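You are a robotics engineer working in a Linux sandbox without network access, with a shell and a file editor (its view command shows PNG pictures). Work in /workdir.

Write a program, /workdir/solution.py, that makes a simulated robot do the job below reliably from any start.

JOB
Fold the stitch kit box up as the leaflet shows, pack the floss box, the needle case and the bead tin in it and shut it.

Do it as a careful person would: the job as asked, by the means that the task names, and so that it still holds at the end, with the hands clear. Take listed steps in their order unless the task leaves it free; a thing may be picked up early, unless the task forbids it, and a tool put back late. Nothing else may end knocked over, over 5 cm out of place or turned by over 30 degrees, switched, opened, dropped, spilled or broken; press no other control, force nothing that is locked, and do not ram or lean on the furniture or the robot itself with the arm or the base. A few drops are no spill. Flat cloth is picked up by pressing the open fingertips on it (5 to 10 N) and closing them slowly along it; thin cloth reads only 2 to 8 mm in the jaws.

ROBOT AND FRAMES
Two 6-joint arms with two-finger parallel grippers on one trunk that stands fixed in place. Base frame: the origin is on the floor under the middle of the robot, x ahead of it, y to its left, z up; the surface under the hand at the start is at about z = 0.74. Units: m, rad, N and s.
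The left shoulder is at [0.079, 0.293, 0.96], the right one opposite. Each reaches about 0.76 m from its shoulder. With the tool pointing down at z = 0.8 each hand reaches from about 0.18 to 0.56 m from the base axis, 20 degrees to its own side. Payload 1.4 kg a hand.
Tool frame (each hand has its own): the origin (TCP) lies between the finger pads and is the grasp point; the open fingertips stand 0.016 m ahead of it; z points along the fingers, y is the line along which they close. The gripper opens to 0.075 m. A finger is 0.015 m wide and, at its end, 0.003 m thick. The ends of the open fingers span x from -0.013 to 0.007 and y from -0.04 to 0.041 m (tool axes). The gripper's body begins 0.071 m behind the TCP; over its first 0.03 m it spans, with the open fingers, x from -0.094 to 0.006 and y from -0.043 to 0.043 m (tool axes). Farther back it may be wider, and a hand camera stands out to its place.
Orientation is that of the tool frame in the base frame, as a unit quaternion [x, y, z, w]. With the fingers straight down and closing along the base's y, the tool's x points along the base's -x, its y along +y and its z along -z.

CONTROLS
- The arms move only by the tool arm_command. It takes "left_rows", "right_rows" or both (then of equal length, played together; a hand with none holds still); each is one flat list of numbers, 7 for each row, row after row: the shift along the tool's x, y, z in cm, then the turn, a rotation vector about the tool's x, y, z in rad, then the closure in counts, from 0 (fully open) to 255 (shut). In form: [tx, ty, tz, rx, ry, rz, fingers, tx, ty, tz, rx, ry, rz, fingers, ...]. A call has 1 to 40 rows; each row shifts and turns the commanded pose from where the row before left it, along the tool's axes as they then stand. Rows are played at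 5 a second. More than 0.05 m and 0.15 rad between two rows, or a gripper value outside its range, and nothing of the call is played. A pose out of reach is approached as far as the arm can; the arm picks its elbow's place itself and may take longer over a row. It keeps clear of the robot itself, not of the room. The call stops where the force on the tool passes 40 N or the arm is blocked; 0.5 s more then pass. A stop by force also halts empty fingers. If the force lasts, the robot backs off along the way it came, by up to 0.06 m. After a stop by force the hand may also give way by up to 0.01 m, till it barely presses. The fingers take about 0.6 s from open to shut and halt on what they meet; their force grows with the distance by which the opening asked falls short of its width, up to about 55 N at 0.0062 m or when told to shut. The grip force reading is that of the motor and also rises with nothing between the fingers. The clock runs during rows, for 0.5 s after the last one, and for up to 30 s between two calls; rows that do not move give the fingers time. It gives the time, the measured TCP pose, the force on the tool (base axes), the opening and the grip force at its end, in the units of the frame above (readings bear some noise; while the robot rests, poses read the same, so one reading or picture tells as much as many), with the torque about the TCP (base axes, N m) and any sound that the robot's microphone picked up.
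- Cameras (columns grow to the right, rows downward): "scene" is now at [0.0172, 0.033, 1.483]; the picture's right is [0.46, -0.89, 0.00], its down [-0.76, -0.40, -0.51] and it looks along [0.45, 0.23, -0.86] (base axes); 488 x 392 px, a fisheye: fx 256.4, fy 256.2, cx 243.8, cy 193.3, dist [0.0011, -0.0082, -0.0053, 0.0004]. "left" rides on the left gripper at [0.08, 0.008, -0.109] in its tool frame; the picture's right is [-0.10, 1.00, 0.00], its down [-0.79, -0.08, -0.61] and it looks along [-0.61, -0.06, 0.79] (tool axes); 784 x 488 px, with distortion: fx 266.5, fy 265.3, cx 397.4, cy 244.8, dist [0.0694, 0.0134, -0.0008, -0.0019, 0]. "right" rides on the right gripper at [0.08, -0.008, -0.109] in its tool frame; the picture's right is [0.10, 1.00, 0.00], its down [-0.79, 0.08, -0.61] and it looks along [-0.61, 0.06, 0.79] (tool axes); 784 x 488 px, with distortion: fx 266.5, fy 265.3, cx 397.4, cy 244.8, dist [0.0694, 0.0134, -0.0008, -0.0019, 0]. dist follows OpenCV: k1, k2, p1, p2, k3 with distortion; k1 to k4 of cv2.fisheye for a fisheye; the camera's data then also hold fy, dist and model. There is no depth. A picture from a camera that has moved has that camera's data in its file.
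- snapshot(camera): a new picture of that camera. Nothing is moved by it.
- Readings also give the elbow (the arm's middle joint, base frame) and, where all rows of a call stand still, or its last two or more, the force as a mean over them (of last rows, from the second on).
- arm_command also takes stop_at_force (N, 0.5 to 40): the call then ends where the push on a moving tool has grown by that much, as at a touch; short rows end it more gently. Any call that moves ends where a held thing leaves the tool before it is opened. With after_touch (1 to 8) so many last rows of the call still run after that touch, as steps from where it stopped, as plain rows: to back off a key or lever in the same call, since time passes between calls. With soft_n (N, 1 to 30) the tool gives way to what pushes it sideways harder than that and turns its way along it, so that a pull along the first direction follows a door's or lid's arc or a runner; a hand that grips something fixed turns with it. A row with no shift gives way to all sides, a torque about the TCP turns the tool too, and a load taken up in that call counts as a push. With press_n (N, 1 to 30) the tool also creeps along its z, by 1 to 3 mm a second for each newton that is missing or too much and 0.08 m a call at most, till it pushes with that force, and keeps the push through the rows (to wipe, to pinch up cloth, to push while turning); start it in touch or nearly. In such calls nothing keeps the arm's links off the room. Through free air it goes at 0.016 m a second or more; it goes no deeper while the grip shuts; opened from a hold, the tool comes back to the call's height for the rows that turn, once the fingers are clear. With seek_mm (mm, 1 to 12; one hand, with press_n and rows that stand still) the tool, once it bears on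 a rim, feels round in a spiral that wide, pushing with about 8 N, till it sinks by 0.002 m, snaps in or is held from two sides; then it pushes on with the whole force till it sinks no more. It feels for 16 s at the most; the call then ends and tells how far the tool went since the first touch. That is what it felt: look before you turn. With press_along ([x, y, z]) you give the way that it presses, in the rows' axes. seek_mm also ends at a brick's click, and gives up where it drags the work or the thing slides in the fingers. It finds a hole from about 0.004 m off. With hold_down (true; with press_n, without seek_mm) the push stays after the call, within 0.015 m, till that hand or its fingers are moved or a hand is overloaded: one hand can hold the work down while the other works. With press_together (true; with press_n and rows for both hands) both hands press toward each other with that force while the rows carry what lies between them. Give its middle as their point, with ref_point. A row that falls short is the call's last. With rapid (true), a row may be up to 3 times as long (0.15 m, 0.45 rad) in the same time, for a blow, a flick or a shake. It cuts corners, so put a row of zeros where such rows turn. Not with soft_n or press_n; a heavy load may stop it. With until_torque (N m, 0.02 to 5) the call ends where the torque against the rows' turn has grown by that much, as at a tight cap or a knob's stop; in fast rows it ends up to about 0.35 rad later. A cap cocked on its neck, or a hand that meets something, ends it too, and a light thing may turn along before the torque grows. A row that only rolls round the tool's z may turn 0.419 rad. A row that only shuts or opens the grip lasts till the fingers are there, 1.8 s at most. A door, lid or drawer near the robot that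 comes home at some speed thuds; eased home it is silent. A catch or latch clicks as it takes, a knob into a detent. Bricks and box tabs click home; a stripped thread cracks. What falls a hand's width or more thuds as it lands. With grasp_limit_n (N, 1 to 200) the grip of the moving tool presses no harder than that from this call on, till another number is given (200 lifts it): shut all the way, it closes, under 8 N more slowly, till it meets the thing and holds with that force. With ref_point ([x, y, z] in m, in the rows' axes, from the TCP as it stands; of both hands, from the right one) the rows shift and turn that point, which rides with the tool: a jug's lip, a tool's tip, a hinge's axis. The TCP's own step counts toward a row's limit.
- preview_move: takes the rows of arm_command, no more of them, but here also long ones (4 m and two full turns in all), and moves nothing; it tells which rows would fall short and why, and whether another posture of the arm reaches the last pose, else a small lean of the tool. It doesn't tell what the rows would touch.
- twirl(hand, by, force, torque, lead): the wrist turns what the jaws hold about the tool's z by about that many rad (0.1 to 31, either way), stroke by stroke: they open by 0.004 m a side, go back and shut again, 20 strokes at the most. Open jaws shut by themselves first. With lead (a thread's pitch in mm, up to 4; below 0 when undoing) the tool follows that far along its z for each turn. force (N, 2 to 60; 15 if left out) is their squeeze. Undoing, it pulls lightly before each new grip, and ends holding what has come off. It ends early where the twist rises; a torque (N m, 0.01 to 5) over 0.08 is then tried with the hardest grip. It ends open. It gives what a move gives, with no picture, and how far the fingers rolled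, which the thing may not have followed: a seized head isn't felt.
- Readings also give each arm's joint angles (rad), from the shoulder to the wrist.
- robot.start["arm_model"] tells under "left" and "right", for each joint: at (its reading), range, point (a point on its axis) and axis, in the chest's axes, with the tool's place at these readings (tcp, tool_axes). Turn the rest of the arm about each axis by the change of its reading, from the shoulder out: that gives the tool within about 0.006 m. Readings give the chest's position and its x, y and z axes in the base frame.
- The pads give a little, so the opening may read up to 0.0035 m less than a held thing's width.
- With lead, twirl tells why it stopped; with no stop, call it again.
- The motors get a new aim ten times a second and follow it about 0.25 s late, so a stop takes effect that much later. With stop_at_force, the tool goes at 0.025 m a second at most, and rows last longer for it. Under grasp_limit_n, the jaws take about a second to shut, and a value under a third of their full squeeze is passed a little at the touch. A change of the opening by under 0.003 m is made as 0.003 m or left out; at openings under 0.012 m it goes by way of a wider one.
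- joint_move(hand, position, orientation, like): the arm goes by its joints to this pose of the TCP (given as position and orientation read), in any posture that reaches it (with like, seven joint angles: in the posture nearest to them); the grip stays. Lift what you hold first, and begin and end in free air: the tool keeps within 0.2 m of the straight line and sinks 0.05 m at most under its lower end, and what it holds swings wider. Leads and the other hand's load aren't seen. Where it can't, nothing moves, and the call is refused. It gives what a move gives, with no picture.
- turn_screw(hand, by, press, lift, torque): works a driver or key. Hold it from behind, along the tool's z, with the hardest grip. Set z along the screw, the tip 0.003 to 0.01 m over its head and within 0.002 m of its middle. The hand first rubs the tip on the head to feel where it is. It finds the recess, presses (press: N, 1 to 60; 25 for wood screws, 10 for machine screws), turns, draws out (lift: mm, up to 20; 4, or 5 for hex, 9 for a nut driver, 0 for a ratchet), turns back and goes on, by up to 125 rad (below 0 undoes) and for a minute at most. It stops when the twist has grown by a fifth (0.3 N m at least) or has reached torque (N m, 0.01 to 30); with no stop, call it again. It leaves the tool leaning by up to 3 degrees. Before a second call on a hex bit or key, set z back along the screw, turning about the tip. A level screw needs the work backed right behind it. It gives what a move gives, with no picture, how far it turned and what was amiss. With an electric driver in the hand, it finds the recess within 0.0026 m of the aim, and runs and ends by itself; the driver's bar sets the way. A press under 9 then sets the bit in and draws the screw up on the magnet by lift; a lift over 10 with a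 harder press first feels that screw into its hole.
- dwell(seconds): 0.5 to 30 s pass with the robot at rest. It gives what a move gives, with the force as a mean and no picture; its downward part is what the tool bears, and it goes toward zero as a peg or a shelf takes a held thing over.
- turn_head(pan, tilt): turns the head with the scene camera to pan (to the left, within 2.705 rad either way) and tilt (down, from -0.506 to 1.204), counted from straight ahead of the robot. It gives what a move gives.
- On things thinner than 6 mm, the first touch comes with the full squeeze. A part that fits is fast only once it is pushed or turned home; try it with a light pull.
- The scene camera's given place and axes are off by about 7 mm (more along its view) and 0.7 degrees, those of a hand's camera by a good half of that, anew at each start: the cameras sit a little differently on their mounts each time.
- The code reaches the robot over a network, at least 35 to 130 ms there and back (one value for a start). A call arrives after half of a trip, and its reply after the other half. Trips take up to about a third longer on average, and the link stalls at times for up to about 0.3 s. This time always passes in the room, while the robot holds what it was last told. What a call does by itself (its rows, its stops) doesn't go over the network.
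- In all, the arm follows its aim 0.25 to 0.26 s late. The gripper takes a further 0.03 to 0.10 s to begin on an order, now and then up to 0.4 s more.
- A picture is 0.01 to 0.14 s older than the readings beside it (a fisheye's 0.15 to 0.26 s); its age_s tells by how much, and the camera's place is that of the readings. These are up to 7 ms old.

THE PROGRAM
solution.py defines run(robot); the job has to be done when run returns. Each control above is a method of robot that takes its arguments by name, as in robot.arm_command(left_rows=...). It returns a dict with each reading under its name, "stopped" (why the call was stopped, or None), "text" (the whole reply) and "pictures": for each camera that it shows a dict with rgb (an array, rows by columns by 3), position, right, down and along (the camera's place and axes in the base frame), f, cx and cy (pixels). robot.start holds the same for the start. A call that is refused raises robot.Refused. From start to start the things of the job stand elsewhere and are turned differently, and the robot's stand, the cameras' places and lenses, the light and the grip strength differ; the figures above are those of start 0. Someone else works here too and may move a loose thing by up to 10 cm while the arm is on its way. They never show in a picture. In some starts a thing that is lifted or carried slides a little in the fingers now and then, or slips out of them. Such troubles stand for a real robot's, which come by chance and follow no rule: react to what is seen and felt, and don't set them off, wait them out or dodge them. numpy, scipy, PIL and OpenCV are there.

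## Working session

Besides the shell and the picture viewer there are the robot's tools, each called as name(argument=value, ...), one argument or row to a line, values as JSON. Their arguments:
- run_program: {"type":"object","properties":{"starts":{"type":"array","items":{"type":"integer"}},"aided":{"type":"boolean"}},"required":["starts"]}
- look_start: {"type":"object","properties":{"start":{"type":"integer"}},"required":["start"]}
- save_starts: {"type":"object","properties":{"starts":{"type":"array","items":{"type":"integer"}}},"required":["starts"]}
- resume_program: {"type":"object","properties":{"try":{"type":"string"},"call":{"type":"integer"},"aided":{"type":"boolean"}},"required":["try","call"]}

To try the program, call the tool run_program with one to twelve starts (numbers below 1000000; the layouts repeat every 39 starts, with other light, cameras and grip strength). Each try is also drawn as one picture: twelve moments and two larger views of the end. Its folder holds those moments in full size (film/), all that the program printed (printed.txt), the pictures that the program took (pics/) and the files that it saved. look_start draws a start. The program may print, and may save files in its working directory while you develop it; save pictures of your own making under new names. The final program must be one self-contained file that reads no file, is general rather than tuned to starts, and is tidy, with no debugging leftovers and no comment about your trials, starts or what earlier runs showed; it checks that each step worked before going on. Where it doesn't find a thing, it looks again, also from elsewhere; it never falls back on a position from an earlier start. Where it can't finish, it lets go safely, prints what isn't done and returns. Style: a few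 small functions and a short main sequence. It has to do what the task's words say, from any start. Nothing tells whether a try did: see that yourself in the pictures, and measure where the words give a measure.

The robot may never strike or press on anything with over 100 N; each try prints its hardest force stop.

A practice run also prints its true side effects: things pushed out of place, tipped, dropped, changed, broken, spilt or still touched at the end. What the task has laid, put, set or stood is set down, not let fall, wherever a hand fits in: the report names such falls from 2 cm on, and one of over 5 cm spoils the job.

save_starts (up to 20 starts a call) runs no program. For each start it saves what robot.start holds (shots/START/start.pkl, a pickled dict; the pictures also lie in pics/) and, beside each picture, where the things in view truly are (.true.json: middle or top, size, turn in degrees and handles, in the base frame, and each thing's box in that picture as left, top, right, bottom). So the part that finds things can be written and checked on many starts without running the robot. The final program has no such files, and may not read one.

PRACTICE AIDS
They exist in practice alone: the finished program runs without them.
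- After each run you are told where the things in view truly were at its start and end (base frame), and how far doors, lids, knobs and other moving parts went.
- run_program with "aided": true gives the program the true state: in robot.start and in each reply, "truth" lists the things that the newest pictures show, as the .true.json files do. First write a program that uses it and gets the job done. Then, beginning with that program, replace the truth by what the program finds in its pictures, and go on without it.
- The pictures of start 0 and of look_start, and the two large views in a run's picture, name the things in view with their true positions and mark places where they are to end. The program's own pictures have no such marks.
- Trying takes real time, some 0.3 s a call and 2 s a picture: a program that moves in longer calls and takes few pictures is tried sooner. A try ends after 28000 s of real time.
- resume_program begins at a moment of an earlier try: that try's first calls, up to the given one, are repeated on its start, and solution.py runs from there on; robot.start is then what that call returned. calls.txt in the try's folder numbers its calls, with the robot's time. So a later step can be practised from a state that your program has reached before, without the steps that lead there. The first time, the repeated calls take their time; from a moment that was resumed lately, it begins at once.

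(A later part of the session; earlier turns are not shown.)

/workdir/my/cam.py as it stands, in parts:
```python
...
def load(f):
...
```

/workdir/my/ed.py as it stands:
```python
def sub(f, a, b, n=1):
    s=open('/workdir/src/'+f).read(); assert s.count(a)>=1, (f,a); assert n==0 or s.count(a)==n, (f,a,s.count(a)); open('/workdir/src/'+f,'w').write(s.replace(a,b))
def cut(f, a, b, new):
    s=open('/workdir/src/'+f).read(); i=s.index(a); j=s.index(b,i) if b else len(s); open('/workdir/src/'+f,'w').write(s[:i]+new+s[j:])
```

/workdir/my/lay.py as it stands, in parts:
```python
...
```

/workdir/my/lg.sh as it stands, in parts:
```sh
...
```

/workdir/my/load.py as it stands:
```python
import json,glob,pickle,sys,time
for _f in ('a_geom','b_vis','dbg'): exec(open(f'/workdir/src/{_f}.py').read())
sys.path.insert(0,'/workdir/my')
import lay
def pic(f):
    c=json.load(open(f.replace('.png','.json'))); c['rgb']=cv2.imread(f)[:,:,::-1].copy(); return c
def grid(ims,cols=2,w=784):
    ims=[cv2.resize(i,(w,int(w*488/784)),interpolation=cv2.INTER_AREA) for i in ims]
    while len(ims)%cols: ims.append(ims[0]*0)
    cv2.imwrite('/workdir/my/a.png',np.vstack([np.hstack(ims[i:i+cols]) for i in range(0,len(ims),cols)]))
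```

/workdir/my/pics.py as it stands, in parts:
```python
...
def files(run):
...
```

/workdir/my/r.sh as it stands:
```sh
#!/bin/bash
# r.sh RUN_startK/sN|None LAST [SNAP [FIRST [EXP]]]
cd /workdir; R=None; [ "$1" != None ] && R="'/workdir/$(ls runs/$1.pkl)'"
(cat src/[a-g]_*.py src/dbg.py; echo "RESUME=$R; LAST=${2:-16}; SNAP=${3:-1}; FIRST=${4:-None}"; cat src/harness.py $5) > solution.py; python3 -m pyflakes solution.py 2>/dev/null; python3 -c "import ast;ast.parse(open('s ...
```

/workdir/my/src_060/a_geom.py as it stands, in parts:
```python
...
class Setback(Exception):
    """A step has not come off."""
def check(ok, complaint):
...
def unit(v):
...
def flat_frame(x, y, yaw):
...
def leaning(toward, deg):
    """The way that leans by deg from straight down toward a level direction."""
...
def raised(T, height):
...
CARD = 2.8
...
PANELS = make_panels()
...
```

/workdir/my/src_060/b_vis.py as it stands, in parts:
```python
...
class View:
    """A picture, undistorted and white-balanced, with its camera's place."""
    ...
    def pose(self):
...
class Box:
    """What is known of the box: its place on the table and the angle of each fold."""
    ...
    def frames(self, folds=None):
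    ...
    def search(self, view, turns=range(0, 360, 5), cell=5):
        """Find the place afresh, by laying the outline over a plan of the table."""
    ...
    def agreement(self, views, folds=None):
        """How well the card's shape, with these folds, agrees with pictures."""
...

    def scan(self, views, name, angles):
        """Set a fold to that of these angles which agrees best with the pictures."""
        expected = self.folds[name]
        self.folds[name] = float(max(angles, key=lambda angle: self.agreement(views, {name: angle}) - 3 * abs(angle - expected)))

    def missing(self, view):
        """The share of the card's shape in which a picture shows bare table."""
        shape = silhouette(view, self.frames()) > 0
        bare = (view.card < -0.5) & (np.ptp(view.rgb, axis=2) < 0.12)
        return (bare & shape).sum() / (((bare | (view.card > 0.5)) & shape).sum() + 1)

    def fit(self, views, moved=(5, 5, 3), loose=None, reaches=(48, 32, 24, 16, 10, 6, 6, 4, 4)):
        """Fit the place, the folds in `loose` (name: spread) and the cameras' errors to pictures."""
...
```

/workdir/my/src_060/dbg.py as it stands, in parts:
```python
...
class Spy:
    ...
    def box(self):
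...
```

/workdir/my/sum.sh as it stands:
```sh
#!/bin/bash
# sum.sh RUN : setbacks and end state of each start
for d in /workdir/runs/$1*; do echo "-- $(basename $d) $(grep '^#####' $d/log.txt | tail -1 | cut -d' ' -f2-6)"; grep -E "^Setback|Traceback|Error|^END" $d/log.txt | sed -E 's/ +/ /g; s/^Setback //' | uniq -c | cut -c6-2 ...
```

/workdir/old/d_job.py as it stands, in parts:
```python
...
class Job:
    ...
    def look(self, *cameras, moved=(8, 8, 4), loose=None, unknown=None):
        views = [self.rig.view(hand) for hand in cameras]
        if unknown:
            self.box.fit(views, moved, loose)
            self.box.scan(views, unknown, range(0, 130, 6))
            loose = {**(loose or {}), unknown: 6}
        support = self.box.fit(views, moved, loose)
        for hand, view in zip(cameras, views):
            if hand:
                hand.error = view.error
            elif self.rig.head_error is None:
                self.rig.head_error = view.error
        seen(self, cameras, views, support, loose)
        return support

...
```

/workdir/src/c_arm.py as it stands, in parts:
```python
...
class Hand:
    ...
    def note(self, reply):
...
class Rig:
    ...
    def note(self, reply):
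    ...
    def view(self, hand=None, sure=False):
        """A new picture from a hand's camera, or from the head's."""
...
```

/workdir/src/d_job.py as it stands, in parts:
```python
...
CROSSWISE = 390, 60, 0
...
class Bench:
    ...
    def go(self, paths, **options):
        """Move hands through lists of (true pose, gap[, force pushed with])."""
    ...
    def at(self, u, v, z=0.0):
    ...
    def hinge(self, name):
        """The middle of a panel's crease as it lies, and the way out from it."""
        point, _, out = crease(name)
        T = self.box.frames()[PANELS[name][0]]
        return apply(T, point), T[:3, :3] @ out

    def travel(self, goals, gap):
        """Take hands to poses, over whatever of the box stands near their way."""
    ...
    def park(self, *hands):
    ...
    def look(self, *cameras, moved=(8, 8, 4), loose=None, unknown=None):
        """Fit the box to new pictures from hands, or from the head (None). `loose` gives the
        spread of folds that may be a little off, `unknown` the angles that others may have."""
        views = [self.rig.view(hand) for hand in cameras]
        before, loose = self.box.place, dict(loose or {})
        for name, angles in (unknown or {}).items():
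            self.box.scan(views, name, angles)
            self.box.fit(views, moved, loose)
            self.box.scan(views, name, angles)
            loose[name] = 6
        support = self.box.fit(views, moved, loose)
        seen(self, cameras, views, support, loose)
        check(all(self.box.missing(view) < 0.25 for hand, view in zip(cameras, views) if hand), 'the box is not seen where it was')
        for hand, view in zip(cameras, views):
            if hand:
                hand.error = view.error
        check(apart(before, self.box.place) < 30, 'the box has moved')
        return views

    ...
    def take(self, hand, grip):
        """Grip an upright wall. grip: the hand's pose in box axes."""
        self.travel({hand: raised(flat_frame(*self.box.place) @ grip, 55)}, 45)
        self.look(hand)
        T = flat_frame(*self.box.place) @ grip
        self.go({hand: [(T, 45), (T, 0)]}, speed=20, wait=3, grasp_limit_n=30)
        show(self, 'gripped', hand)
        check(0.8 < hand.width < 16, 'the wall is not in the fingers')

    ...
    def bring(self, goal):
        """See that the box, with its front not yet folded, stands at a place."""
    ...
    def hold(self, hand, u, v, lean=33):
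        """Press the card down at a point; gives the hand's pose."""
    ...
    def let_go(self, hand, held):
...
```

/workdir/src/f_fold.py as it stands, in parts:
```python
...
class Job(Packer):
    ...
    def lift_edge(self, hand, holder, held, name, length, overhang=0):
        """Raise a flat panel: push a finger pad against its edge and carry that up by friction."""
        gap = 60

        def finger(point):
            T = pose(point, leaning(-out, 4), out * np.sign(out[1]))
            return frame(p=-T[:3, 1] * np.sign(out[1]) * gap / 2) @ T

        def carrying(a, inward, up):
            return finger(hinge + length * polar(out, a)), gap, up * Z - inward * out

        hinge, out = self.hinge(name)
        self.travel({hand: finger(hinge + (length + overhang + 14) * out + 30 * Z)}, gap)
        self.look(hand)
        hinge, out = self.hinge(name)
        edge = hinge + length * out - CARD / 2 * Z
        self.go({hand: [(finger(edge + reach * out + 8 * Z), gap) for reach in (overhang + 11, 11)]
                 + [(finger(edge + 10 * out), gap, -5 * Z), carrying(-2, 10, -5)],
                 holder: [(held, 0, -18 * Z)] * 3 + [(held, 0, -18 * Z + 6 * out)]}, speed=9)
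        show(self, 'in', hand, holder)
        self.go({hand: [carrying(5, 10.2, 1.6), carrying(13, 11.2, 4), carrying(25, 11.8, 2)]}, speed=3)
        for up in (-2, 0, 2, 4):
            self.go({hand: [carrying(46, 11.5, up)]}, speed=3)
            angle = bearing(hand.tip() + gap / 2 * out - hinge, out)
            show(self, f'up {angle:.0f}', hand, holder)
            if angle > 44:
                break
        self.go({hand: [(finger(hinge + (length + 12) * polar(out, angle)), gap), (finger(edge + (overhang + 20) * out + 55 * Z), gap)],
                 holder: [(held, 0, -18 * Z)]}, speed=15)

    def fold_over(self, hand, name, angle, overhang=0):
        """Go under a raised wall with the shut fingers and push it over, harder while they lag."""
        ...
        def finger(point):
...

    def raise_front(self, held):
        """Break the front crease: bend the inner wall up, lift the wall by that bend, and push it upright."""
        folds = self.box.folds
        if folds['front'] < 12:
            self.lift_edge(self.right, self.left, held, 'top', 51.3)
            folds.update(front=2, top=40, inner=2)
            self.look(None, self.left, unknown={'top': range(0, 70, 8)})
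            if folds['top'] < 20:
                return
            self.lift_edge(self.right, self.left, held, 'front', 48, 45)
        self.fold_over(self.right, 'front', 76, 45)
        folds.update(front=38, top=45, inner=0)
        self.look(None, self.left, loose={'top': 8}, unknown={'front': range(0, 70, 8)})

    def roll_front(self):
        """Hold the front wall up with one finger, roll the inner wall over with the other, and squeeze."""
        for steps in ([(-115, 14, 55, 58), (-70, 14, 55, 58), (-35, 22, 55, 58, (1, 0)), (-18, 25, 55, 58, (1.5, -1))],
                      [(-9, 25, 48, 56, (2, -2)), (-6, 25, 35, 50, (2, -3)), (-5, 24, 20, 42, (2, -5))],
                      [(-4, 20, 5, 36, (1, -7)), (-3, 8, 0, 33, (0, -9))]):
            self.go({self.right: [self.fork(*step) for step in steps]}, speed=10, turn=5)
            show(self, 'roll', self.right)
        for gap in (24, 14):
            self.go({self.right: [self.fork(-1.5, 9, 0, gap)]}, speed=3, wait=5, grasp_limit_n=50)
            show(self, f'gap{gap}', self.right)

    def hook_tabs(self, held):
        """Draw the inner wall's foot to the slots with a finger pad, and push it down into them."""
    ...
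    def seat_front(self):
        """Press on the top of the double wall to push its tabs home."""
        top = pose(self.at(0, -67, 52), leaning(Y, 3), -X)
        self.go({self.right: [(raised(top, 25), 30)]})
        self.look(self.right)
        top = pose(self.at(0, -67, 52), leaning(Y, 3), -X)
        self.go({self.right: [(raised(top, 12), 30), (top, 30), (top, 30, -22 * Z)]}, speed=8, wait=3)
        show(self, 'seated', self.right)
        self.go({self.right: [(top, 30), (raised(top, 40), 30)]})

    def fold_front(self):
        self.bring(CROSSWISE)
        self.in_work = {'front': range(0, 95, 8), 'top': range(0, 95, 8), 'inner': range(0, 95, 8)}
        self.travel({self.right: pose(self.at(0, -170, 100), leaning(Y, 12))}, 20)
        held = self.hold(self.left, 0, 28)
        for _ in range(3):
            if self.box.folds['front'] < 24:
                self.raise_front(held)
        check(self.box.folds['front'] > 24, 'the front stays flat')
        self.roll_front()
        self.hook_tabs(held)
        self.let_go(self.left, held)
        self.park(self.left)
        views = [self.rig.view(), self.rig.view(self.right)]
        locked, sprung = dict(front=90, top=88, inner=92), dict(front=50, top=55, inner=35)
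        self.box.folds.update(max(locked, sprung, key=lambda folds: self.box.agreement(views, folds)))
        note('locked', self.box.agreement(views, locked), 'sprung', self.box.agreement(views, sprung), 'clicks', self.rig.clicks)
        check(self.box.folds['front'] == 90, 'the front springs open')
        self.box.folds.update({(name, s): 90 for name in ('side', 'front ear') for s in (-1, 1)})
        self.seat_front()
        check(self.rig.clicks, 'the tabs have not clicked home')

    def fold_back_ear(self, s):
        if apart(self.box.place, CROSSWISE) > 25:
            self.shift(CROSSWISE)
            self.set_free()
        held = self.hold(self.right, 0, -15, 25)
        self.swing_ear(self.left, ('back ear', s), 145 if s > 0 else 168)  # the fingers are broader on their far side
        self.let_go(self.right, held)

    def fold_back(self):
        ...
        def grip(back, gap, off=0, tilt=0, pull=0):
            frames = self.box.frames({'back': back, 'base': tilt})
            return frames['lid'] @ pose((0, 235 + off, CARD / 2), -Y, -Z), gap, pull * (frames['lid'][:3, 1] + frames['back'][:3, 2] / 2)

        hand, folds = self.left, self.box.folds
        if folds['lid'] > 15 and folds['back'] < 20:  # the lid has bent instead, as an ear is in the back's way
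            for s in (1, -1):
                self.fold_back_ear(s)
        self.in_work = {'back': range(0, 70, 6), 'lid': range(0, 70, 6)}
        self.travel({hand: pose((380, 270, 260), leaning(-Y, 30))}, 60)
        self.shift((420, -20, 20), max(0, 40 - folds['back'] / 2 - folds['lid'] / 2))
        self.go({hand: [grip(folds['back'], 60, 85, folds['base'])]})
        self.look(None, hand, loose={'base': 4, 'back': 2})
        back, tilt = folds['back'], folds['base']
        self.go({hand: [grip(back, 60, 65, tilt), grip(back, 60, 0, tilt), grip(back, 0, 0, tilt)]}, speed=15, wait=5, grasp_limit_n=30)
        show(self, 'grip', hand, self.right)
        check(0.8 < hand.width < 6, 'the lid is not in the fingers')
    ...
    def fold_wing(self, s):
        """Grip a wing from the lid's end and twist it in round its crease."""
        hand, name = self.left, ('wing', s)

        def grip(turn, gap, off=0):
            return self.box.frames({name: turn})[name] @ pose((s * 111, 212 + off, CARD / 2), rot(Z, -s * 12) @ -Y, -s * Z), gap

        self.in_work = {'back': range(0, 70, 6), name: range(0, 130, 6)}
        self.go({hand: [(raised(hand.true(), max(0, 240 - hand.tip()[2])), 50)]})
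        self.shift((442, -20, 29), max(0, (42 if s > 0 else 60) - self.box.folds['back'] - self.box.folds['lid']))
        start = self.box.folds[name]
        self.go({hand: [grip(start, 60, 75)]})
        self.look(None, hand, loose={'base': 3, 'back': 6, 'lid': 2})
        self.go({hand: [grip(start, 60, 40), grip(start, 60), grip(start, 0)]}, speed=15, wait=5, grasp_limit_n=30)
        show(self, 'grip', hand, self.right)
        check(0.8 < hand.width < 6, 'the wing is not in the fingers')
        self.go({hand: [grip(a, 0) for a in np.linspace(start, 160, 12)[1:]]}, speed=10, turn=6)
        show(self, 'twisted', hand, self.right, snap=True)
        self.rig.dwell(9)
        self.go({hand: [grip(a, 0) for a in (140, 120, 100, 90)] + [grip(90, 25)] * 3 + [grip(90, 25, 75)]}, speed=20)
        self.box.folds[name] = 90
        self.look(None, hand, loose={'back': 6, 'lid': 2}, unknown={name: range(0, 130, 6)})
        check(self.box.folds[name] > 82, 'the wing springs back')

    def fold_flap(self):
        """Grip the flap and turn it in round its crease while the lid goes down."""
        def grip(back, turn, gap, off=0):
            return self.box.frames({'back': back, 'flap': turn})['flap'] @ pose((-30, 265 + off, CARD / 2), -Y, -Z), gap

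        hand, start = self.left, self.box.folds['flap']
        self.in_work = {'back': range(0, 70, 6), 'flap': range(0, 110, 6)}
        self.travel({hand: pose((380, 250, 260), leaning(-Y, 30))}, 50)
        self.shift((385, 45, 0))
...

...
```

```bash
cd /workdir; W=200 N=2 my/lg.sh 063 3 3 | head -12;  W=200 N=1 my/lg.sh 063 6 6 | head -50; my/sum.sh 063
```

```text
===== 3 fold up the right side
 84 look n122 [439.2 -7.1 87.7] r[-2 3 3 2 0 -2] | box[440 -5 1] 86 LID-1
 87 look n141 [439.1 -5.6 87.2] l[0 3 -2 0 0 2] | box[440 -5 1] 86 LID-1
 88 in t178 l[97.5 5.6 1.1] F[-11 -5 -4] w61 r[-25.6 6.2 1.1] F[8 -2 -21] | box[440 -5 1] 86 LID-1
 90 up 63 t184 l[76.9 5.5 41.8] F[-10 -1 -5] w61 r[-24.6 6.1 1.1] F[8 -3 -21] | box[440 -6 1] 86 LID-1 RS57
 93 under t190 l[121.6 5.8 6.5] F[-1 8 3] | box[440 -6 1] 86 LID-1 RS28
 94 over 28 2 t192 l[115.7 6.1 16.5] F[-2 3 4] | box[440 -6 1] 86 LID-1 RS41
 95 over 51 2 t193 l[106.1 5.8 25.1] F[-2 2 3] | box[440 -6 1] 86 LID-1 RS56
 96 over 61 3 t194 l[101.2 6.1 27.5] F[-5 5 4] | box[440 -6 1] 86 LID-1 RS63
 97 over 97 5 t196 l[82.7 6.4 35.1] F[-4 -1 2] | box[440 -6 1] 86 LID-1 RS97
 98 over 128 4 t197 l[62.8 2.6 32.3] F[-3 1 -2] | box[440 -6 1] 86 LID-1 RS127
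 99 over 140 4 t199 l[57 2.8 26 ] F[-4 -4 -9] | box[440 -6 1] 86 LID-1 RS138 RFE-6 RBE-6
===== 6 fold the front over the ears
142 look n109 [389.4 63.7 3.5] l[0 2 -1 0 1 1] | box[393 65 2] 3
145 look n132 [388.2 63.5 3.7] r[-2 4 -1 1 -3 -4] | box[393 65 1] 3
146 in t296 r[-5.6 -137.4 3.1] F[6 13 -5] w61 l[-6.3 26.9 -0.1] F[0 -5 -20] | box[393 65 1] 3
148 up 73 t302 r[-5 -105.9 49.3] F[-1 7 -6] w61 l[-6.4 27 -0.1] F[0 -4 -19] | box[393 65 1] 3 WT48.8 IW23.2
151 look n350 [389.7 64 3.6] WT25 l[2 -1 0 1 1 2] | box[393 65 1] 3 WT38.8 IW7.1
153 look n73 [388.6 67.9 3.9] r[0 -1 0 1 -3 -4] | box[393 65 1] 3 WT38.8 IW7.1
154 in t312 r[-5.8 -76.7 11.2] F[5 12 -7] w61 l[-4.5 24 0.4] F[4 -6 -20] | box[393 65 1] 3 WT153.8 IW11.9 LFE99 RFE100
156 up 128 t318 r[2.7 6.1 57.8] F[-1 1 -1] w60 l[-4.4 23.9 0.5] F[3 -5 -19] | box[393 65 1] 3 WT85.0 IW6.8
159 under t327 r[-4.6 -115.5 8.7] F[1 6 -2] | box[393 65 1] 3 WT124.7 IW7.3
160 over 25 2 t329 r[-4.6 -106.7 19.4] F[0 3 2] | box[393 65 1] 3 FW3.4 WT124.9 IW9.1
161 over 61 2 t330 r[-5.2 -87.5 35.1] F[0 1 1] | box[393 65 1] 3 FW4.1 WT125.7 IW10.3
162 over 91 1 t331 r[-7.4 -67.8 40.6] F[0 -1 0] | box[393 65 1] 3 WT85.9 IW7.4
166 look n425 [390.2 64 3.6] WT44 FW-0 l[3 -1 2 -1 1 2] | box[393 65 1] 3 WT41.2 IW2.8
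168 look n39 [389.3 64.2 4.6] r[1 -1 -1 0 -3 -4] m0.12 | box[393 65 1] 3 WT65.5 IW4.6
169 in t345 r[0.3 -95.9 6 ] F[4 3 -3] w60 l[-3.7 23.7 3.1] F[4 -6 -20] | box[393 65 1] 3 WT77.9 IW6.5
171 up 103 t350 r[0.9 -81.2 41.3] F[-2 4 1] w60 l[-3.7 23.5 3.2] F[0 -7 -20] | box[393 65 1] 3 FW43.3 WT78.1 IW6.5
174 look n343 [390.8 63.7 3.9] WT65 l[3 -1 -3 1 1 0] | box[393 65 1] 3 FW13.8 WT62.8 IW5.6
176 look n67 [389.6 66.2 3.8] r[2 -3 -3 1 -2 -3] | box[393 65 1] 3 FW15.0 WT65.8 IW5.1
177 in t361 r[-4.9 -91.6 1.3] F[-8 7 -4] w61 l[-3.7 24 -1.8] F[-1 -3 -17] | box[393 65 1] 3 FW14.7 WT79.4 IW5.1
179 up 79 t367 r[-3.9 -47.2 36.8] F[11 15 1] w60 l[-3.7 24.2 -1.8] F[-1 -5 -17] | box[393 65 1] 3 FW90.8 WT74.0 IW5.1 LFE104 RFE98
182 under t376 r[-3.4 -104.8 13.8] F[2 2 1] | box[393 66 1] 3 FW42.5 WT65.5 IW4.7
183 over 35 2 t377 r[-2.9 -99.6 21.6] F[-5 -1 3] | box[393 66 1] 3 FW53.5 WT65.6 IW4.7
184 over 49 1 t378 r[-3.7 -93.1 26.9] F[1 1 3] | box[393 66 1] 3 FW65.0 WT65.8 IW4.7
185 over 73 3 t380 r[-4.6 -81.2 33.8] F[0 2 2] | box[393 66 1] 3 FW85.2 WT66.0 IW4.7
186 over 80 4 t381 r[-4.8 -77.3 34.7] F[1 4 2] | box[393 66 1] 3 FW90.7 WT66.0 IW4.7 LFE96 RFE96
190 look n302 [390.5 64.8 3.9] WT47 FW28 l[3 1 -1 -1 -1 0] | box[393 66 1] 3 FW50.6 WT66.1 IW4.7
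191 roll t391 r[-6.5 -76.1 45.5] F[-1 1 0] w58 | box[393 66 1] 3 FW57.3 WT81.4 IW6.7
192 roll t394 r[-6.9 -63.4 32.9] F[5 7 -7] w42 | box[393 66 1] 3 FW83.2 WT91.5 IW17.4 LFE99 RFE97
193 roll t396 r[-6.3 -67.3 29.9] F[3 4 -15] w33 | box[393 66 1] 3 FW87.5 WT60.3 IW73.3 LFE97
194 gap24 t400 r[-4.9 -69.5 3.7] F[-2 -1 0] w24 | box[393 66 1] 3 FW88.7 WT89.8 IW72.0
 >>195 stopped in row 6 (right hand): the held thing left the tool
196 gap14 t404 r[-4 -74.4 7.1] F[3 3 0] w14 | box[393 67 1] 3 FW89.7 WT69.7 IW108.6
197 hook t411 r[-1.2 -94.6 12.4] F[-1 -14 5] w28 l[-5 30.9 -2.2] F[0 8 -21] | box[393 67 1] 3 FW89.9 WT71.8 IW108.3
 >>198 heard: click, click
198 hook t415 r[-1.7 -94 4.3] F[2 -9 -15] w27 l[-4.8 30.6 -2.6] F[0 7 -22] | box[393 67 1] 3 FW89.6 WT82.0 IW98.4
199 hook t419 r[-1.5 -89.9 5 ] F[0 -2 -5] w27 l[-2.7 29.3 -2.1] F[2 3 -25] | box[393 67 1] 3 FW89.6 WT82.1 IW98.4
 note locked 98775.06 sprung 91075.766 clicks 2
206 look n89 [393.3 61.8 4.9] r[-2 1 -2 1 -2 -3] | box[393 67 1] 3 FW89.4 WT82.2 IW96.9
207 seated t434 r[0.5 -70.8 48.6] F[2 2 -23] w29 | box[393 67 2] 3 FW89.4 WT88.4 IW90.7
##### 6 call 208 t436 True box[393 67 2] 3 FW89.4 WT88.5 IW90.6
-- 063_start27 6 call 208 t436 True
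```

```bash
cd /workdir; cat > my/fs.py <<'E'
exec(open('/workdir/my/load.py').read())
from pics import files
import re, itertools
def cases():
    for d in sorted(glob.glob('/workdir/runs/059*')+glob.glob('/workdir/runs/06*')):
        if not glob.glob(d+'/s6.pkl'): continue
        r,s=re.search(r'(\d+)_start(\d+)',d).groups(); F=files(f'{r}:{s}'); D=pickle.load(open(d+'/s6.pkl','rb')); k=-1
        for l in open(d+'/log.txt'):
            if l.startswith('====='): k=int(l.split()[1])
            m=re.match(r' *(\d+) look n\d+ \[([^]]*)\] +((?:(?:FW|WT|IW)-?\d+ )+)(.*)\|(.*)',l)
            if k==6 and m: yield r,s,F,D,m
for r,s,F,D,m in cases():
    n=int(m[1]); errs=re.findall(r'([lr])\[([^]]*)\]',m[4]); views=[]
    try:
        v=View(pic(F[n-len(errs)])); v.prior=v.error=D['rig']['head_error']; v.spread=v.spread/20; views.append(v)
    except KeyError: continue
    for i,(h,e) in enumerate(errs):
        p=pic(F[n-len(errs)+1+i]); v=View(p); hd=D['hands'][h=='r']
        Rc=np.column_stack([(0,0,0)]*3)
        cam=np.column_stack([unit(a) for a in (((-0.10,1,0),(-0.79,-0.08,-0.61),(-0.61,-0.06,0.79)) if h=='l' else ((0.10,1,0),(-0.79,0.08,-0.61),(-0.61,0.06,0.79)))])
        Rt=v.read[:3,:3]@cam.T; v.pivot=v.read[:3,3]-Rt@(80,8 if h=='l' else -8,-125); v.read[:3,3]+=Rt@hd['mount']
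        v.prior=v.error=np.array(e.split(),float); views.append(v)
    B=Box(np.array(m[2].split(),float))
    for q in (-1,1): B.folds.update({('side',q):88,('front ear',q):88})
    t=time.time(); out=[]
    for vs in (views,views[:1]):
        best=max(itertools.product(range(0,70,10),range(0,80,12),(3,35,70)),key=lambda a:B.agreement(vs,dict(zip(('front','top','inner'),a))))
        out.append(best)
    tr=[float((re.findall(k+r'(-?[\d.]+)',m[5]) or [0])[0]) for k in ('FW','WT','IW')]
    print(r,s,n,m[3],'joint',out,'true',tr,f'{time.time()-t:.1f}s')
E
python3 my/fs.py
```

```text
059 0 198 FW45  joint [(40, 36, 3), (40, 36, 3)] true [37.3, 37.4, 2.5] 2.8s
059 10 209 FW26  joint [(20, 48, 3), (20, 48, 3)] true [22.6, 42.9, 1.4] 2.2s
059 23 147 FW43  joint [(50, 12, 3), (30, 48, 3)] true [43.1, 25.2, 1.4] 2.1s
059 29 200 FW37  joint [(40, 12, 3), (30, 12, 35)] true [31.2, 38.1, 1.4] 2.1s
059 5 164 FW27  joint [(20, 48, 3), (20, 48, 3)] true [26.9, 33.1, 1.4] 2.0s
060 13 160 FW34  joint [(30, 12, 35), (40, 0, 35)] true [28.9, 43.0, 1.4] 2.1s
060 21 155 FW44  joint [(50, 12, 3), (40, 36, 3)] true [42.9, 28.8, 1.4] 2.5s
060 27 210 FW25  joint [(20, 48, 3), (20, 48, 3)] true [17.0, 49.1, 1.8] 2.6s
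060 27 232 FW15 WT24 IW36  joint [(10, 60, 3), (20, 48, 3)] true [18.4, 49.1, 1.9] 3.2s
060 27 255 FW41  joint [(40, 12, 35), (40, 72, 70)] true [40.4, 49.3, 0.0] 2.2s
060 28 153 FW21  joint [(10, 60, 3), (20, 12, 35)] true [14.1, 52.8, 1.3] 2.3s
060 28 164 FW58  joint [(60, 0, 35), (50, 72, 70)] true [44.7, 53.1, -1.0] 2.1s
060 35 170 FW6  joint [(20, 0, 3), (0, 24, 3)] true [1.3, 40.4, -1.5] 2.1s
060 35 181 FW54  joint [(50, 36, 3), (40, 24, 35)] true [37.2, 54.4, 1.5] 2.1s
062 27 194 WT29 FW-1  joint [(0, 0, 35), (0, 0, 35)] true [1.1, 18.8, 5.9] 3.1s
062 27 216 WT31 FW48  joint [(50, 0, 35), (50, 0, 35)] true [50.2, 18.9, 6.8] 2.4s
062 27 239 FW52 WT72 IW33  joint [(60, 72, 35), (50, 72, 35)] true [51.7, 37.5, 68.4] 2.8s
062 27 256 FW48 WT58 IW29  joint [(50, 48, 35), (50, 72, 35)] true [51.8, 14.8, 70.7] 2.3s
062 27 277 FW51 WT73 IW25  joint [(50, 60, 35), (50, 72, 35)] true [52.0, 27.3, 72.1] 3.1s
063 27 151 WT25  joint [(0, 0, 35), (0, 48, 3)] true [0.0, 38.8, 7.1] 2.2s
063 27 166 WT44 FW-0  joint [(0, 12, 35), (0, 12, 35)] true [0.0, 41.2, 2.8] 2.1s
063 27 174 WT65  joint [(0, 72, 3), (20, 36, 35)] true [13.8, 62.8, 5.6] 2.4s
063 27 190 WT47 FW28  joint [(50, 48, 35), (60, 12, 70)] true [50.6, 66.1, 4.7] 2.3s
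```

```bash
cd /workdir; cat > /tmp/e.py <<'E'
exec(open('/workdir/my/ed.py').read())
sub('a_geom.py',"import re\n","import itertools\nimport re\n")
cut('b_vis.py',"    def scan(","    def missing",'''    def scan(self, views, unknown):
        """Set some folds to those of their possible angles that agree best with pictures."""
        def merit(folds):
            return self.agreement(views, folds) - 3 * sum(abs(angle - self.folds[name]) for name, angle in folds.items())

        self.folds.update(max((dict(zip(unknown, angles)) for angles in itertools.product(*unknown.values())), key=merit))

''')
cut('d_job.py',"        for name, angles in (unknown or {}).items():","        support = self.box.fit(views, moved, loose)",'''        if unknown:
            self.box.scan(views, unknown)
            self.box.fit(views, moved, loose)
            self.box.scan(views, unknown)
            loose.update(dict.fromkeys(unknown, 6))
''')
sub('f_fold.py',"""        self.look(hand)
        hinge, out = self.hinge(name)
        edge = hinge + length * out - CARD / 2 * Z
        self.go({hand: [(finger(edge + reach * out + 8 * Z), gap) for reach in (overhang + 11, 11)]
                 + [(finger(edge + 10 * out), gap, -5 * Z), carrying(-2, 10, -5)],
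""","""        if not overhang:
            self.look(hand)
        hinge, out = self.hinge(name)
        edge = hinge + length * out - CARD / 2 * Z
        self.go({hand: [(finger(edge + (overhang + 11) * out + 8 * Z), gap), (finger(edge + (overhang + 10) * out), gap, -5 * Z),
                        (finger(edge + 10 * out), gap, -5 * Z), carrying(-2, 10, -5)],
""")
cut('f_fold.py',"    def raise_front","    def roll_front",'''    def raise_front(self, held):
        """Break the front's creases: bend the inner wall up, lift the wall by that bend, and push it upright."""
        folds = self.box.folds
        for _ in range(6):
            if folds['front'] > 33:
                return
            if folds['front'] > 12:
                self.fold_over(self.right, 'front', 76, 45)
            elif folds['top'] > 20:
                self.lift_edge(self.right, self.left, held, 'front', 48, 45)
            else:
                self.lift_edge(self.right, self.left, held, 'top', 51.3)
            self.look(None, self.left, unknown=self.in_work)
        raise Setback('the front stays flat')

''')
cut('f_fold.py',"    def fold_front(self)","    def fold_back_ear",'''    def fold_front(self):
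        self.bring(CROSSWISE)
        self.in_work = {'front': range(0, 91, 10), 'top': range(0, 91, 15)}
        if self.box.folds['front'] < 80:
            self.travel({self.right: pose(self.at(0, -170, 100), leaning(Y, 12))}, 20)
            held = self.hold(self.left, 0, 28)
            self.raise_front(held)
            self.roll_front()
            self.hook_tabs(held)
            self.let_go(self.left, held)
            self.park(self.left)
        views = [self.rig.view(), self.rig.view(self.right)]
        locked, sprung = dict(front=90, top=88, inner=92), dict(front=50, top=55, inner=35)
        self.box.folds.update(max(locked, sprung, key=lambda folds: self.box.agreement(views, folds)))
        note('locked', self.box.agreement(views, locked), 'sprung', self.box.agreement(views, sprung), 'clicks', self.rig.clicks)
        check(self.box.folds['front'] == 90, 'the front springs open')
        self.box.folds.update({(name, s): 90 for name in ('side', 'front ear') for s in (-1, 1)})
        self.seat_front()
        check(self.rig.clicks, 'the tabs have not clicked home')

''')
sub('f_fold.py',"""        top = pose(self.at(0, -67, 52), leaning(Y, 3), -X)
        self.go({self.right: [(raised(top, 25), 30)]})
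""","""        self.travel({self.right: pose(self.at(0, -67, 77), leaning(Y, 3), -X)}, 30)
""")
sub('f_fold.py',"{'back': range(0, 70, 6), 'lid': range(0, 70, 6)}","{'back': range(0, 70, 8), 'lid': range(0, 70, 10)}")
sub('f_fold.py',"{'back': range(0, 70, 6), name: range(0, 130, 6)}","{'back': range(8, 60, 8), name: range(0, 130, 12)}")
sub('f_fold.py',"{'back': range(0, 70, 6), 'flap': range(0, 110, 6)}","{'back': range(8, 60, 8), 'flap': range(0, 110, 12)}")
E
python3 /tmp/e.py; grep -h "##### 5" runs/063*/log.txt runs/060_start35/log.txt runs/060_start28/log.txt runs/059_start5/log.txt| cut -c1-40;  my/r.sh 063_start27/s5 6 0
```

```text
##### 5 call 139 t281 True box[393.  65.
##### 5 call 155 t302 True box[401.  55.
##### 5 call 138 t266 True box[400.  60.
##### 5 call 149 t296 True box[412.  69.
```

```bash
cd /workdir; cat > /tmp/e.py <<'E'
exec(open('/workdir/my/ed.py').read())
sub('d_job.py','''"""The middle of a panel's crease as it lies, and the way out from it."""''','''"""The middle of a crease that lies on the table, and the way out from it."""''')
sub('d_job.py',"T = self.box.frames()[PANELS[name][0]]\n        return apply","T = flat_frame(*self.box.place)\n        return apply")
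E
python3 /tmp/e.py; my/r.sh 063_start27/s5 6 0
```

```text
(no output)
```

resume_program(
  try="063_start27",
  call=139,
  aided=true,
)

```text
start 27: the program ran to its end; ended at 374 s after 39 calls; force stops 0; side effects: none; picture: runs/064_start27/film.png
truly, at the start (base frame, m): stitch kit box middle [0.454, 0.148, 0.741], turned 4.0 degrees; floss box middle [0.59, -0.075, 0.75], turned 110.0 degrees; stitch kit box inside top [0.454, 0.15, 0.743], turned 4.0 degrees; needle case middle [0.372, -0.095, 0.748], turned -96.0 degrees; bead tin middle [0.465, -0.136, 0.749], turned 172.0 degrees; stitch kit box left back ear middle [0.336, 0.235, 0.741], turned to 0.0 degrees (shut 90.0, open 0.0); stitch kit box left side middle [0.343, 0.14, 0.741], turned to -0.0 degrees (shut 90.0, open 0.0); stitch kit box back wall middle [0.446, 0.244, 0.741], turned to -0.0 degrees (shut 90.0, open 0.0); stitch kit box left lid wing middle [0.339, 0.329, 0.741], turned to 0.0 degrees (shut 90.0, open 0.0); stitch kit box left front ear middle [0.351, 0.043, 0.741], turned to -0.0 degrees (shut 90.0, open 0.0); stitch kit box lid middle [0.439, 0.334, 0.741], turned to -0.0 degrees (shut 90.0, open 0.0); stitch kit box front wall middle [0.461, 0.053, 0.741], turned to -0.0 degrees (shut 90.0, open 0.0); stitch kit box wall top middle [0.463, 0.026, 0.741], turned to -0.0 degrees (shut 90.0, open 0.0); stitch kit box right back ear middle [0.556, 0.252, 0.741], turned to 0.0 degrees (shut 90.0, open 0.0); stitch kit box right side middle [0.564, 0.157, 0.741], turned to 0.0 degrees (shut 90.0, open 0.0); stitch kit box inner wall middle [0.465, -0.001, 0.741], turned to 0.0 degrees (shut 90.0, open 0.0)
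truly, at the end (base frame, m): stitch kit box middle [0.393, 0.065, 0.742], turned 3.0 degrees; floss box middle [0.458, -0.46, 0.75], turned -22.0 degrees; stitch kit box inside top [0.393, 0.067, 0.743], turned 3.0 degrees; stitch kit box wall top middle [0.397, -0.003, 0.79], turned to 85.4 degrees (shut 90.0, open 0.0); stitch kit box inner wall middle [0.397, 0.0, 0.766], turned to 93.7 degrees (shut 90.0, open 0.0); stitch kit box front wall middle [0.397, -0.007, 0.766], turned to 89.4 degrees (shut 90.0, open 0.0); stitch kit box left front ear middle [0.339, -0.006, 0.766], turned to 89.6 degrees (shut 90.0, open 0.0); stitch kit box right front ear middle [0.454, 0.0, 0.765], turned to 89.6 degrees (shut 90.0, open 0.0); stitch kit box left side middle [0.307, 0.061, 0.766], turned to 89.0 degrees (shut 90.0, open 0.0); stitch kit box right side middle [0.48, 0.07, 0.766], turned to 90.3 degrees (shut 90.0, open 0.0); stitch kit box left lid wing middle [0.283, 0.249, 0.741], turned to -0.0 degrees (shut 90.0, open 0.0); stitch kit box lid middle [0.384, 0.251, 0.741], turned to 0.0 degrees (shut 90.0, open 0.0); stitch kit box left back ear middle [0.297, 0.155, 0.765], turned to -10.0 degrees (shut 90.0, open 0.0); stitch kit box lid flap middle [0.379, 0.337, 0.741], turned to 0.0 degrees (shut 90.0, open 0.0); stitch kit box back wall middle [0.388, 0.161, 0.742], turned to -0.0 degrees (shut 90.0, open 0.0); stitch kit box right back ear middle [0.481, 0.164, 0.766], turned to -12.7 degrees (shut 90.0, open 0.0)
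truly, parts that move: stitch kit box left back ear turns from 90 (shut) to 0 (open) degrees: 0 at the start, -10.1 to 0 on the way, -10 at the end; stitch kit box left side turns from 90 (shut) to 0 (open) degrees: -0 at the start, -0 to 90.6 on the way, 89 at the end; stitch kit box back wall turns from 90 (shut) to 0 (open) degrees: -0 at the start, -0.3 to 0.2 on the way, -0 at the end; stitch kit box left lid wing turns from 90 (shut) to 0 (open) degrees: 0 at the start, 0 to 0 on the way, -0 at the end; stitch kit box left front ear turns from 90 (shut) to 0 (open) degrees: -0 at the start, -10.1 to 156.6 on the way, 89.6 at the end; stitch kit box lid turns from 90 (shut) to 0 (open) degrees: -0 at the start, -1.4 to 0.1 on the way, 0 at the end; stitch kit box front wall turns from 90 (shut) to 0 (open) degrees: -0 at the start, -0 to 90.7 on the way, 89.4 at the end; stitch kit box wall top turns from 90 (shut) to 0 (open) degrees: -0 at the start, -0 to 97.7 on the way, 85.4 at the end
```

```bash
cd /workdir; W=200 N=1 my/lg.sh 064 6 6 | head -50; my/sum.sh 064
```

```text
===== 6 fold the front over the ears
142 look n111 [389.5 63.8 3.4] l[0 2 -1 0 1 1] | box[393 65 2] 3
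145 look n135 [388.5 63.5 3.7] r[-2 4 -1 1 -3 -4] | box[393 65 1] 3
146 in t296 r[-4.9 -137.6 2.6] F[4 14 -5] w61 l[-8 27 -0.1] F[1 -5 -20] | box[393 65 1] 3
148 up 101 t302 r[-3.1 -80.8 52.2] F[6 6 -3] w61 l[-8 27.1 -0.1] F[2 -5 -18] | box[393 65 1] 3 FW4.9 WT84.7 IW14.3
151 look n366 [389.5 63.7 3.4] FW13 WT17 l[2 0 2 -1 0 1] | box[393 65 1] 3 WT46.2 IW2.4
153 under t313 r[-3.9 -120.2 7 ] F[4 6 -2] | box[393 65 1] 3 FW3.7 WT58.3 IW3.6
154 over 12 2 t314 r[-3.7 -119 11.6] F[7 5 0] | box[393 65 1] 3 FW8.9 WT59.4 IW3.6
155 over 31 4 t316 r[-3.5 -112.3 25.5] F[-5 8 0] | box[393 65 1] 3 FW23.9 WT64.2 IW3.6
156 over 84 6 t317 r[-1.3 -77.7 52.2] F[-3 2 1] | box[393 65 1] 3 FW72.0 WT57.7 IW3.4
160 look n404 [390.3 63.4 3.8] FW37 WT55 l[2 1 2 -1 1 0] | box[393 65 1] 3 FW38.3 WT46.6 IW3.3
161 roll t329 r[-4.1 -76.8 44.7] F[-1 1 1] w58 | box[393 65 1] 3 FW72.2 WT60.7 IW4.1
162 roll t332 r[-4.6 -56.1 35.3] F[4 4 -5] w41 | box[393 65 1] 3 FW90.7 WT90.4 IW11.4 LFE96 RFE94
163 roll t334 r[-3.2 -58.3 2.8] F[5 4 -9] w33 | box[393 65 1] 3 FW90.5 WT97.7 IW52.0
164 gap24 t338 r[-3.4 -62.1 4.1] F[0 1 2] w25 | box[393 65 1] 3 FW88.7 WT94.9 IW64.8
 >>165 stopped in row 4 (right hand): the held thing left the tool
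166 gap14 t342 r[-2.8 -69.2 5.7] F[-3 -3 0] w15 | box[393 66 1] 3 FW89.6 WT70.0 IW105.8
167 hook t349 r[-1 -88.1 12.2] F[-1 -16 4] w29 l[-7.8 32.1 -0.3] F[0 8 -21] | box[393 65 1] 3 FW90.0 WT70.2 IW109.9
 >>168 heard: click, click
168 hook t353 r[-2 -87.6 5.3] F[0 -12 -15] w29 l[-7.7 31.8 -0.5] F[0 6 -22] | box[393 65 1] 3 FW89.6 WT80.7 IW99.7
169 hook t357 r[-1.4 -83.7 6 ] F[0 -3 -5] w28 l[-6.8 30.7 -0.2] F[0 3 -26] | box[393 65 1] 3 FW89.6 WT80.7 IW99.7
 note locked 99934.86 sprung 87147.63 clicks 2
176 look n94 [392.4 62.5 4.7] r[-3 4 -1 1 -2 -3] | box[393 65 1] 3 FW89.5 WT80.5 IW98.5
177 seated t372 r[-2.1 -68.8 48.6] F[1 2 -22] w31 | box[393 65 1] 3 FW90.5 WT85.3 IW93.8
##### 6 call 178 t374 True box[393 65 2] 3 FW89.4 WT85.4 IW93.7
-- 064_start27 6 call 178 t374 True
```

```bash
cd /workdir; cat > /tmp/e.py <<'E'
exec(open('/workdir/my/ed.py').read())
sub('f_fold.py',"if folds['front'] > 33:","if folds['front'] > 35:")
sub('f_fold.py',"if folds['front'] > 12:","if folds['front'] > 23:")
sub('f_fold.py',"elif folds['top'] > 20:","elif folds['front'] + folds['top'] > 22:")
E
python3 /tmp/e.py; W=230 N=3 my/lg.sh 060_start28 13 13 | head -40; W=230 N=3 my/lg.sh 060_start35 13 13 | head -40
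```

```text
===== 13 pack the floss box
258 slid t566 r[-23.7 -70.7 18.9] F[0 -3 -6] w9 | box[408 -5 4] 9 t2 BW29 FL74? LBE99 LLW91 RLW93
261 found f[329 -339.9 -8 ] n[434.4 -274.2 5.4] b[507.9 -336.2 127.6] | f[332 -340 10]-8 n[439 -275 8]4 b[513 -338 9]44
263 hover [324.9 -327 171 ] lean 0 | f[332 -340 10]-8 n[439 -275 8]4 b[513 -338 9]44
264 grasped t579 r[326.1 -332.4 4.2] F[0 0 1] w41 | f[332 -343 10]-7 n[439 -275 8]4 b[513 -338 9]44
267 look n32 [394.9 -18.7 9.8] r[2 5 5 3 -1 0] m0.04 | box[408 -5 1] 9 BW27 FL74? LBE99 LLW91 RLW93
267 held [427.7 -0.1 6.1] [429.4 1 66 ] | fuv[33 15 84]0t4 n[439 -275 8]4 b[513 -338 9]44
 note lag [-3.4 -2.1]
269 down t589 r[12.1 13.1 10.2] F[2 2 -4] w41 | fuv[7 18 13]3 n[439 -275 8]4 b[513 -338 9]44
271 look n106 [403.8 -16.6 8.1] r[-7 1 2 2 -1 1] | box[408 -6 1] 9 BW27 FL74? LBE99 LLW91? RLW93
271 packed [408 6.1 10.6] | fuv[7 19 13]3 n[439 -275 8]4 b[513 -338 9]44
Setback (pack the floss box): the floss box lies askew
275 look n359 [404.6 -4 9.2] share 0.91 | box[408 -6 1] 9 BW27 FL74 LBE99 LLW91 RLW93
277 found f[413.1 16.3 12.7] n[434.4 -274.2 5.4] b[507.9 -336.2 127.6] | fuv[7 19 13]3 n[439 -275 8]4 b[513 -338 9]44
279 hover [410.8 0.3 9.7] lean 0 | fuv[7 19 13]3 n[439 -275 8]4 b[513 -338 9]44
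280 grasped t611 r[412.1 10.2 8.4] F[3 2 0] w41 | fuv[8 25 13]6 n[439 -275 8]4 b[513 -338 9]44
283 look n4 [403.4 -3.8 9.9] r[1 0 1 0 0 -1] m0.08 | box[408 -5 1] 9 BW27 FL74? LBE99 LLW91 RLW93
283 held [424.9 20.3 7.4] [425 21.9 63.2] | fuv[36 44 84]2t5 n[439 -275 8]4 b[513 -338 9]44
 note lag [-1.5 -1.3]
285 down t618 r[21.8 24.9 9.6] F[0 -1 -4] w41 | fuv[19 33 13]3 n[439 -275 8]4 b[513 -338 9]44
287 look n82 [407.6 -7.3 7.9] r[-3 3 2 4 -1 1] | box[408 -4 1] 9 BW25 FL74? LBE99 LLW91? RBE83 RLW93
287 packed [425.1 30.7 10.3] | fuv[20 33 13]4 n[439 -275 8]4 b[513 -338 9]44
##### 13 call 287 t620 True box[408 -4 1] 9 BW25 FL74? LBE99 LLW91? RBE83 RLW93
===== 13 pack the floss box
274 slid t596 r[-19.6 -70.5 20.9] F[-6 -4 -4] w9 | box[400 -9 2] 9 BW34 FL73? LBE99 LLW92 RLW92
277 found f[511.9 -366.2 -7.2] n[425.3 -278.1 3.1] b[331 -365.6 56.4] | f[517 -367 10]-11 n[428 -279 8]2 b[335 -368 9]-48
279 hover [515.3 -373.5 -11.5] lean 0 | f[517 -367 10]-11 n[428 -279 8]2 b[335 -368 9]-48
280 grasped t609 r[513.3 -368 6.2] F[5 -1 -1] w42 | f[517 -364 10]-9 n[428 -279 8]2 b[335 -368 9]-48
283 look n79 [397.6 -14.2 9.1] r[2 -8 -3 -1 0 -2] | box[400 -10 1] 9 BW33 FL73? LBE99 LLW92 RLW92
283 held [427.6 3.6 6.4] [427.3 4.1 64 ] | fuv[32 12 68]-3 n[428 -279 8]2 b[335 -368 9]-48
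 note lag [-0.8 0.1]
285 down t621 r[24.4 18.4 9.5] F[-6 -3 -2] w41 | fuv[28 22 13]-2 n[428 -279 8]2 b[335 -368 9]-48
287 look n107 [397.6 -12.7 9.4] r[2 -7 -4 -1 0 -2] | box[400 -9 1] 9 BW33 FL73? LBE99 LLW92? RLW92
287 packed [421.6 13.2 7.1] | fuv[28 22 13]-2 n[428 -279 8]2 b[335 -368 9]-48
##### 13 call 287 t624 True box[400 -9 1] 9 BW33 FL73? LBE99 LLW92? RLW92
```

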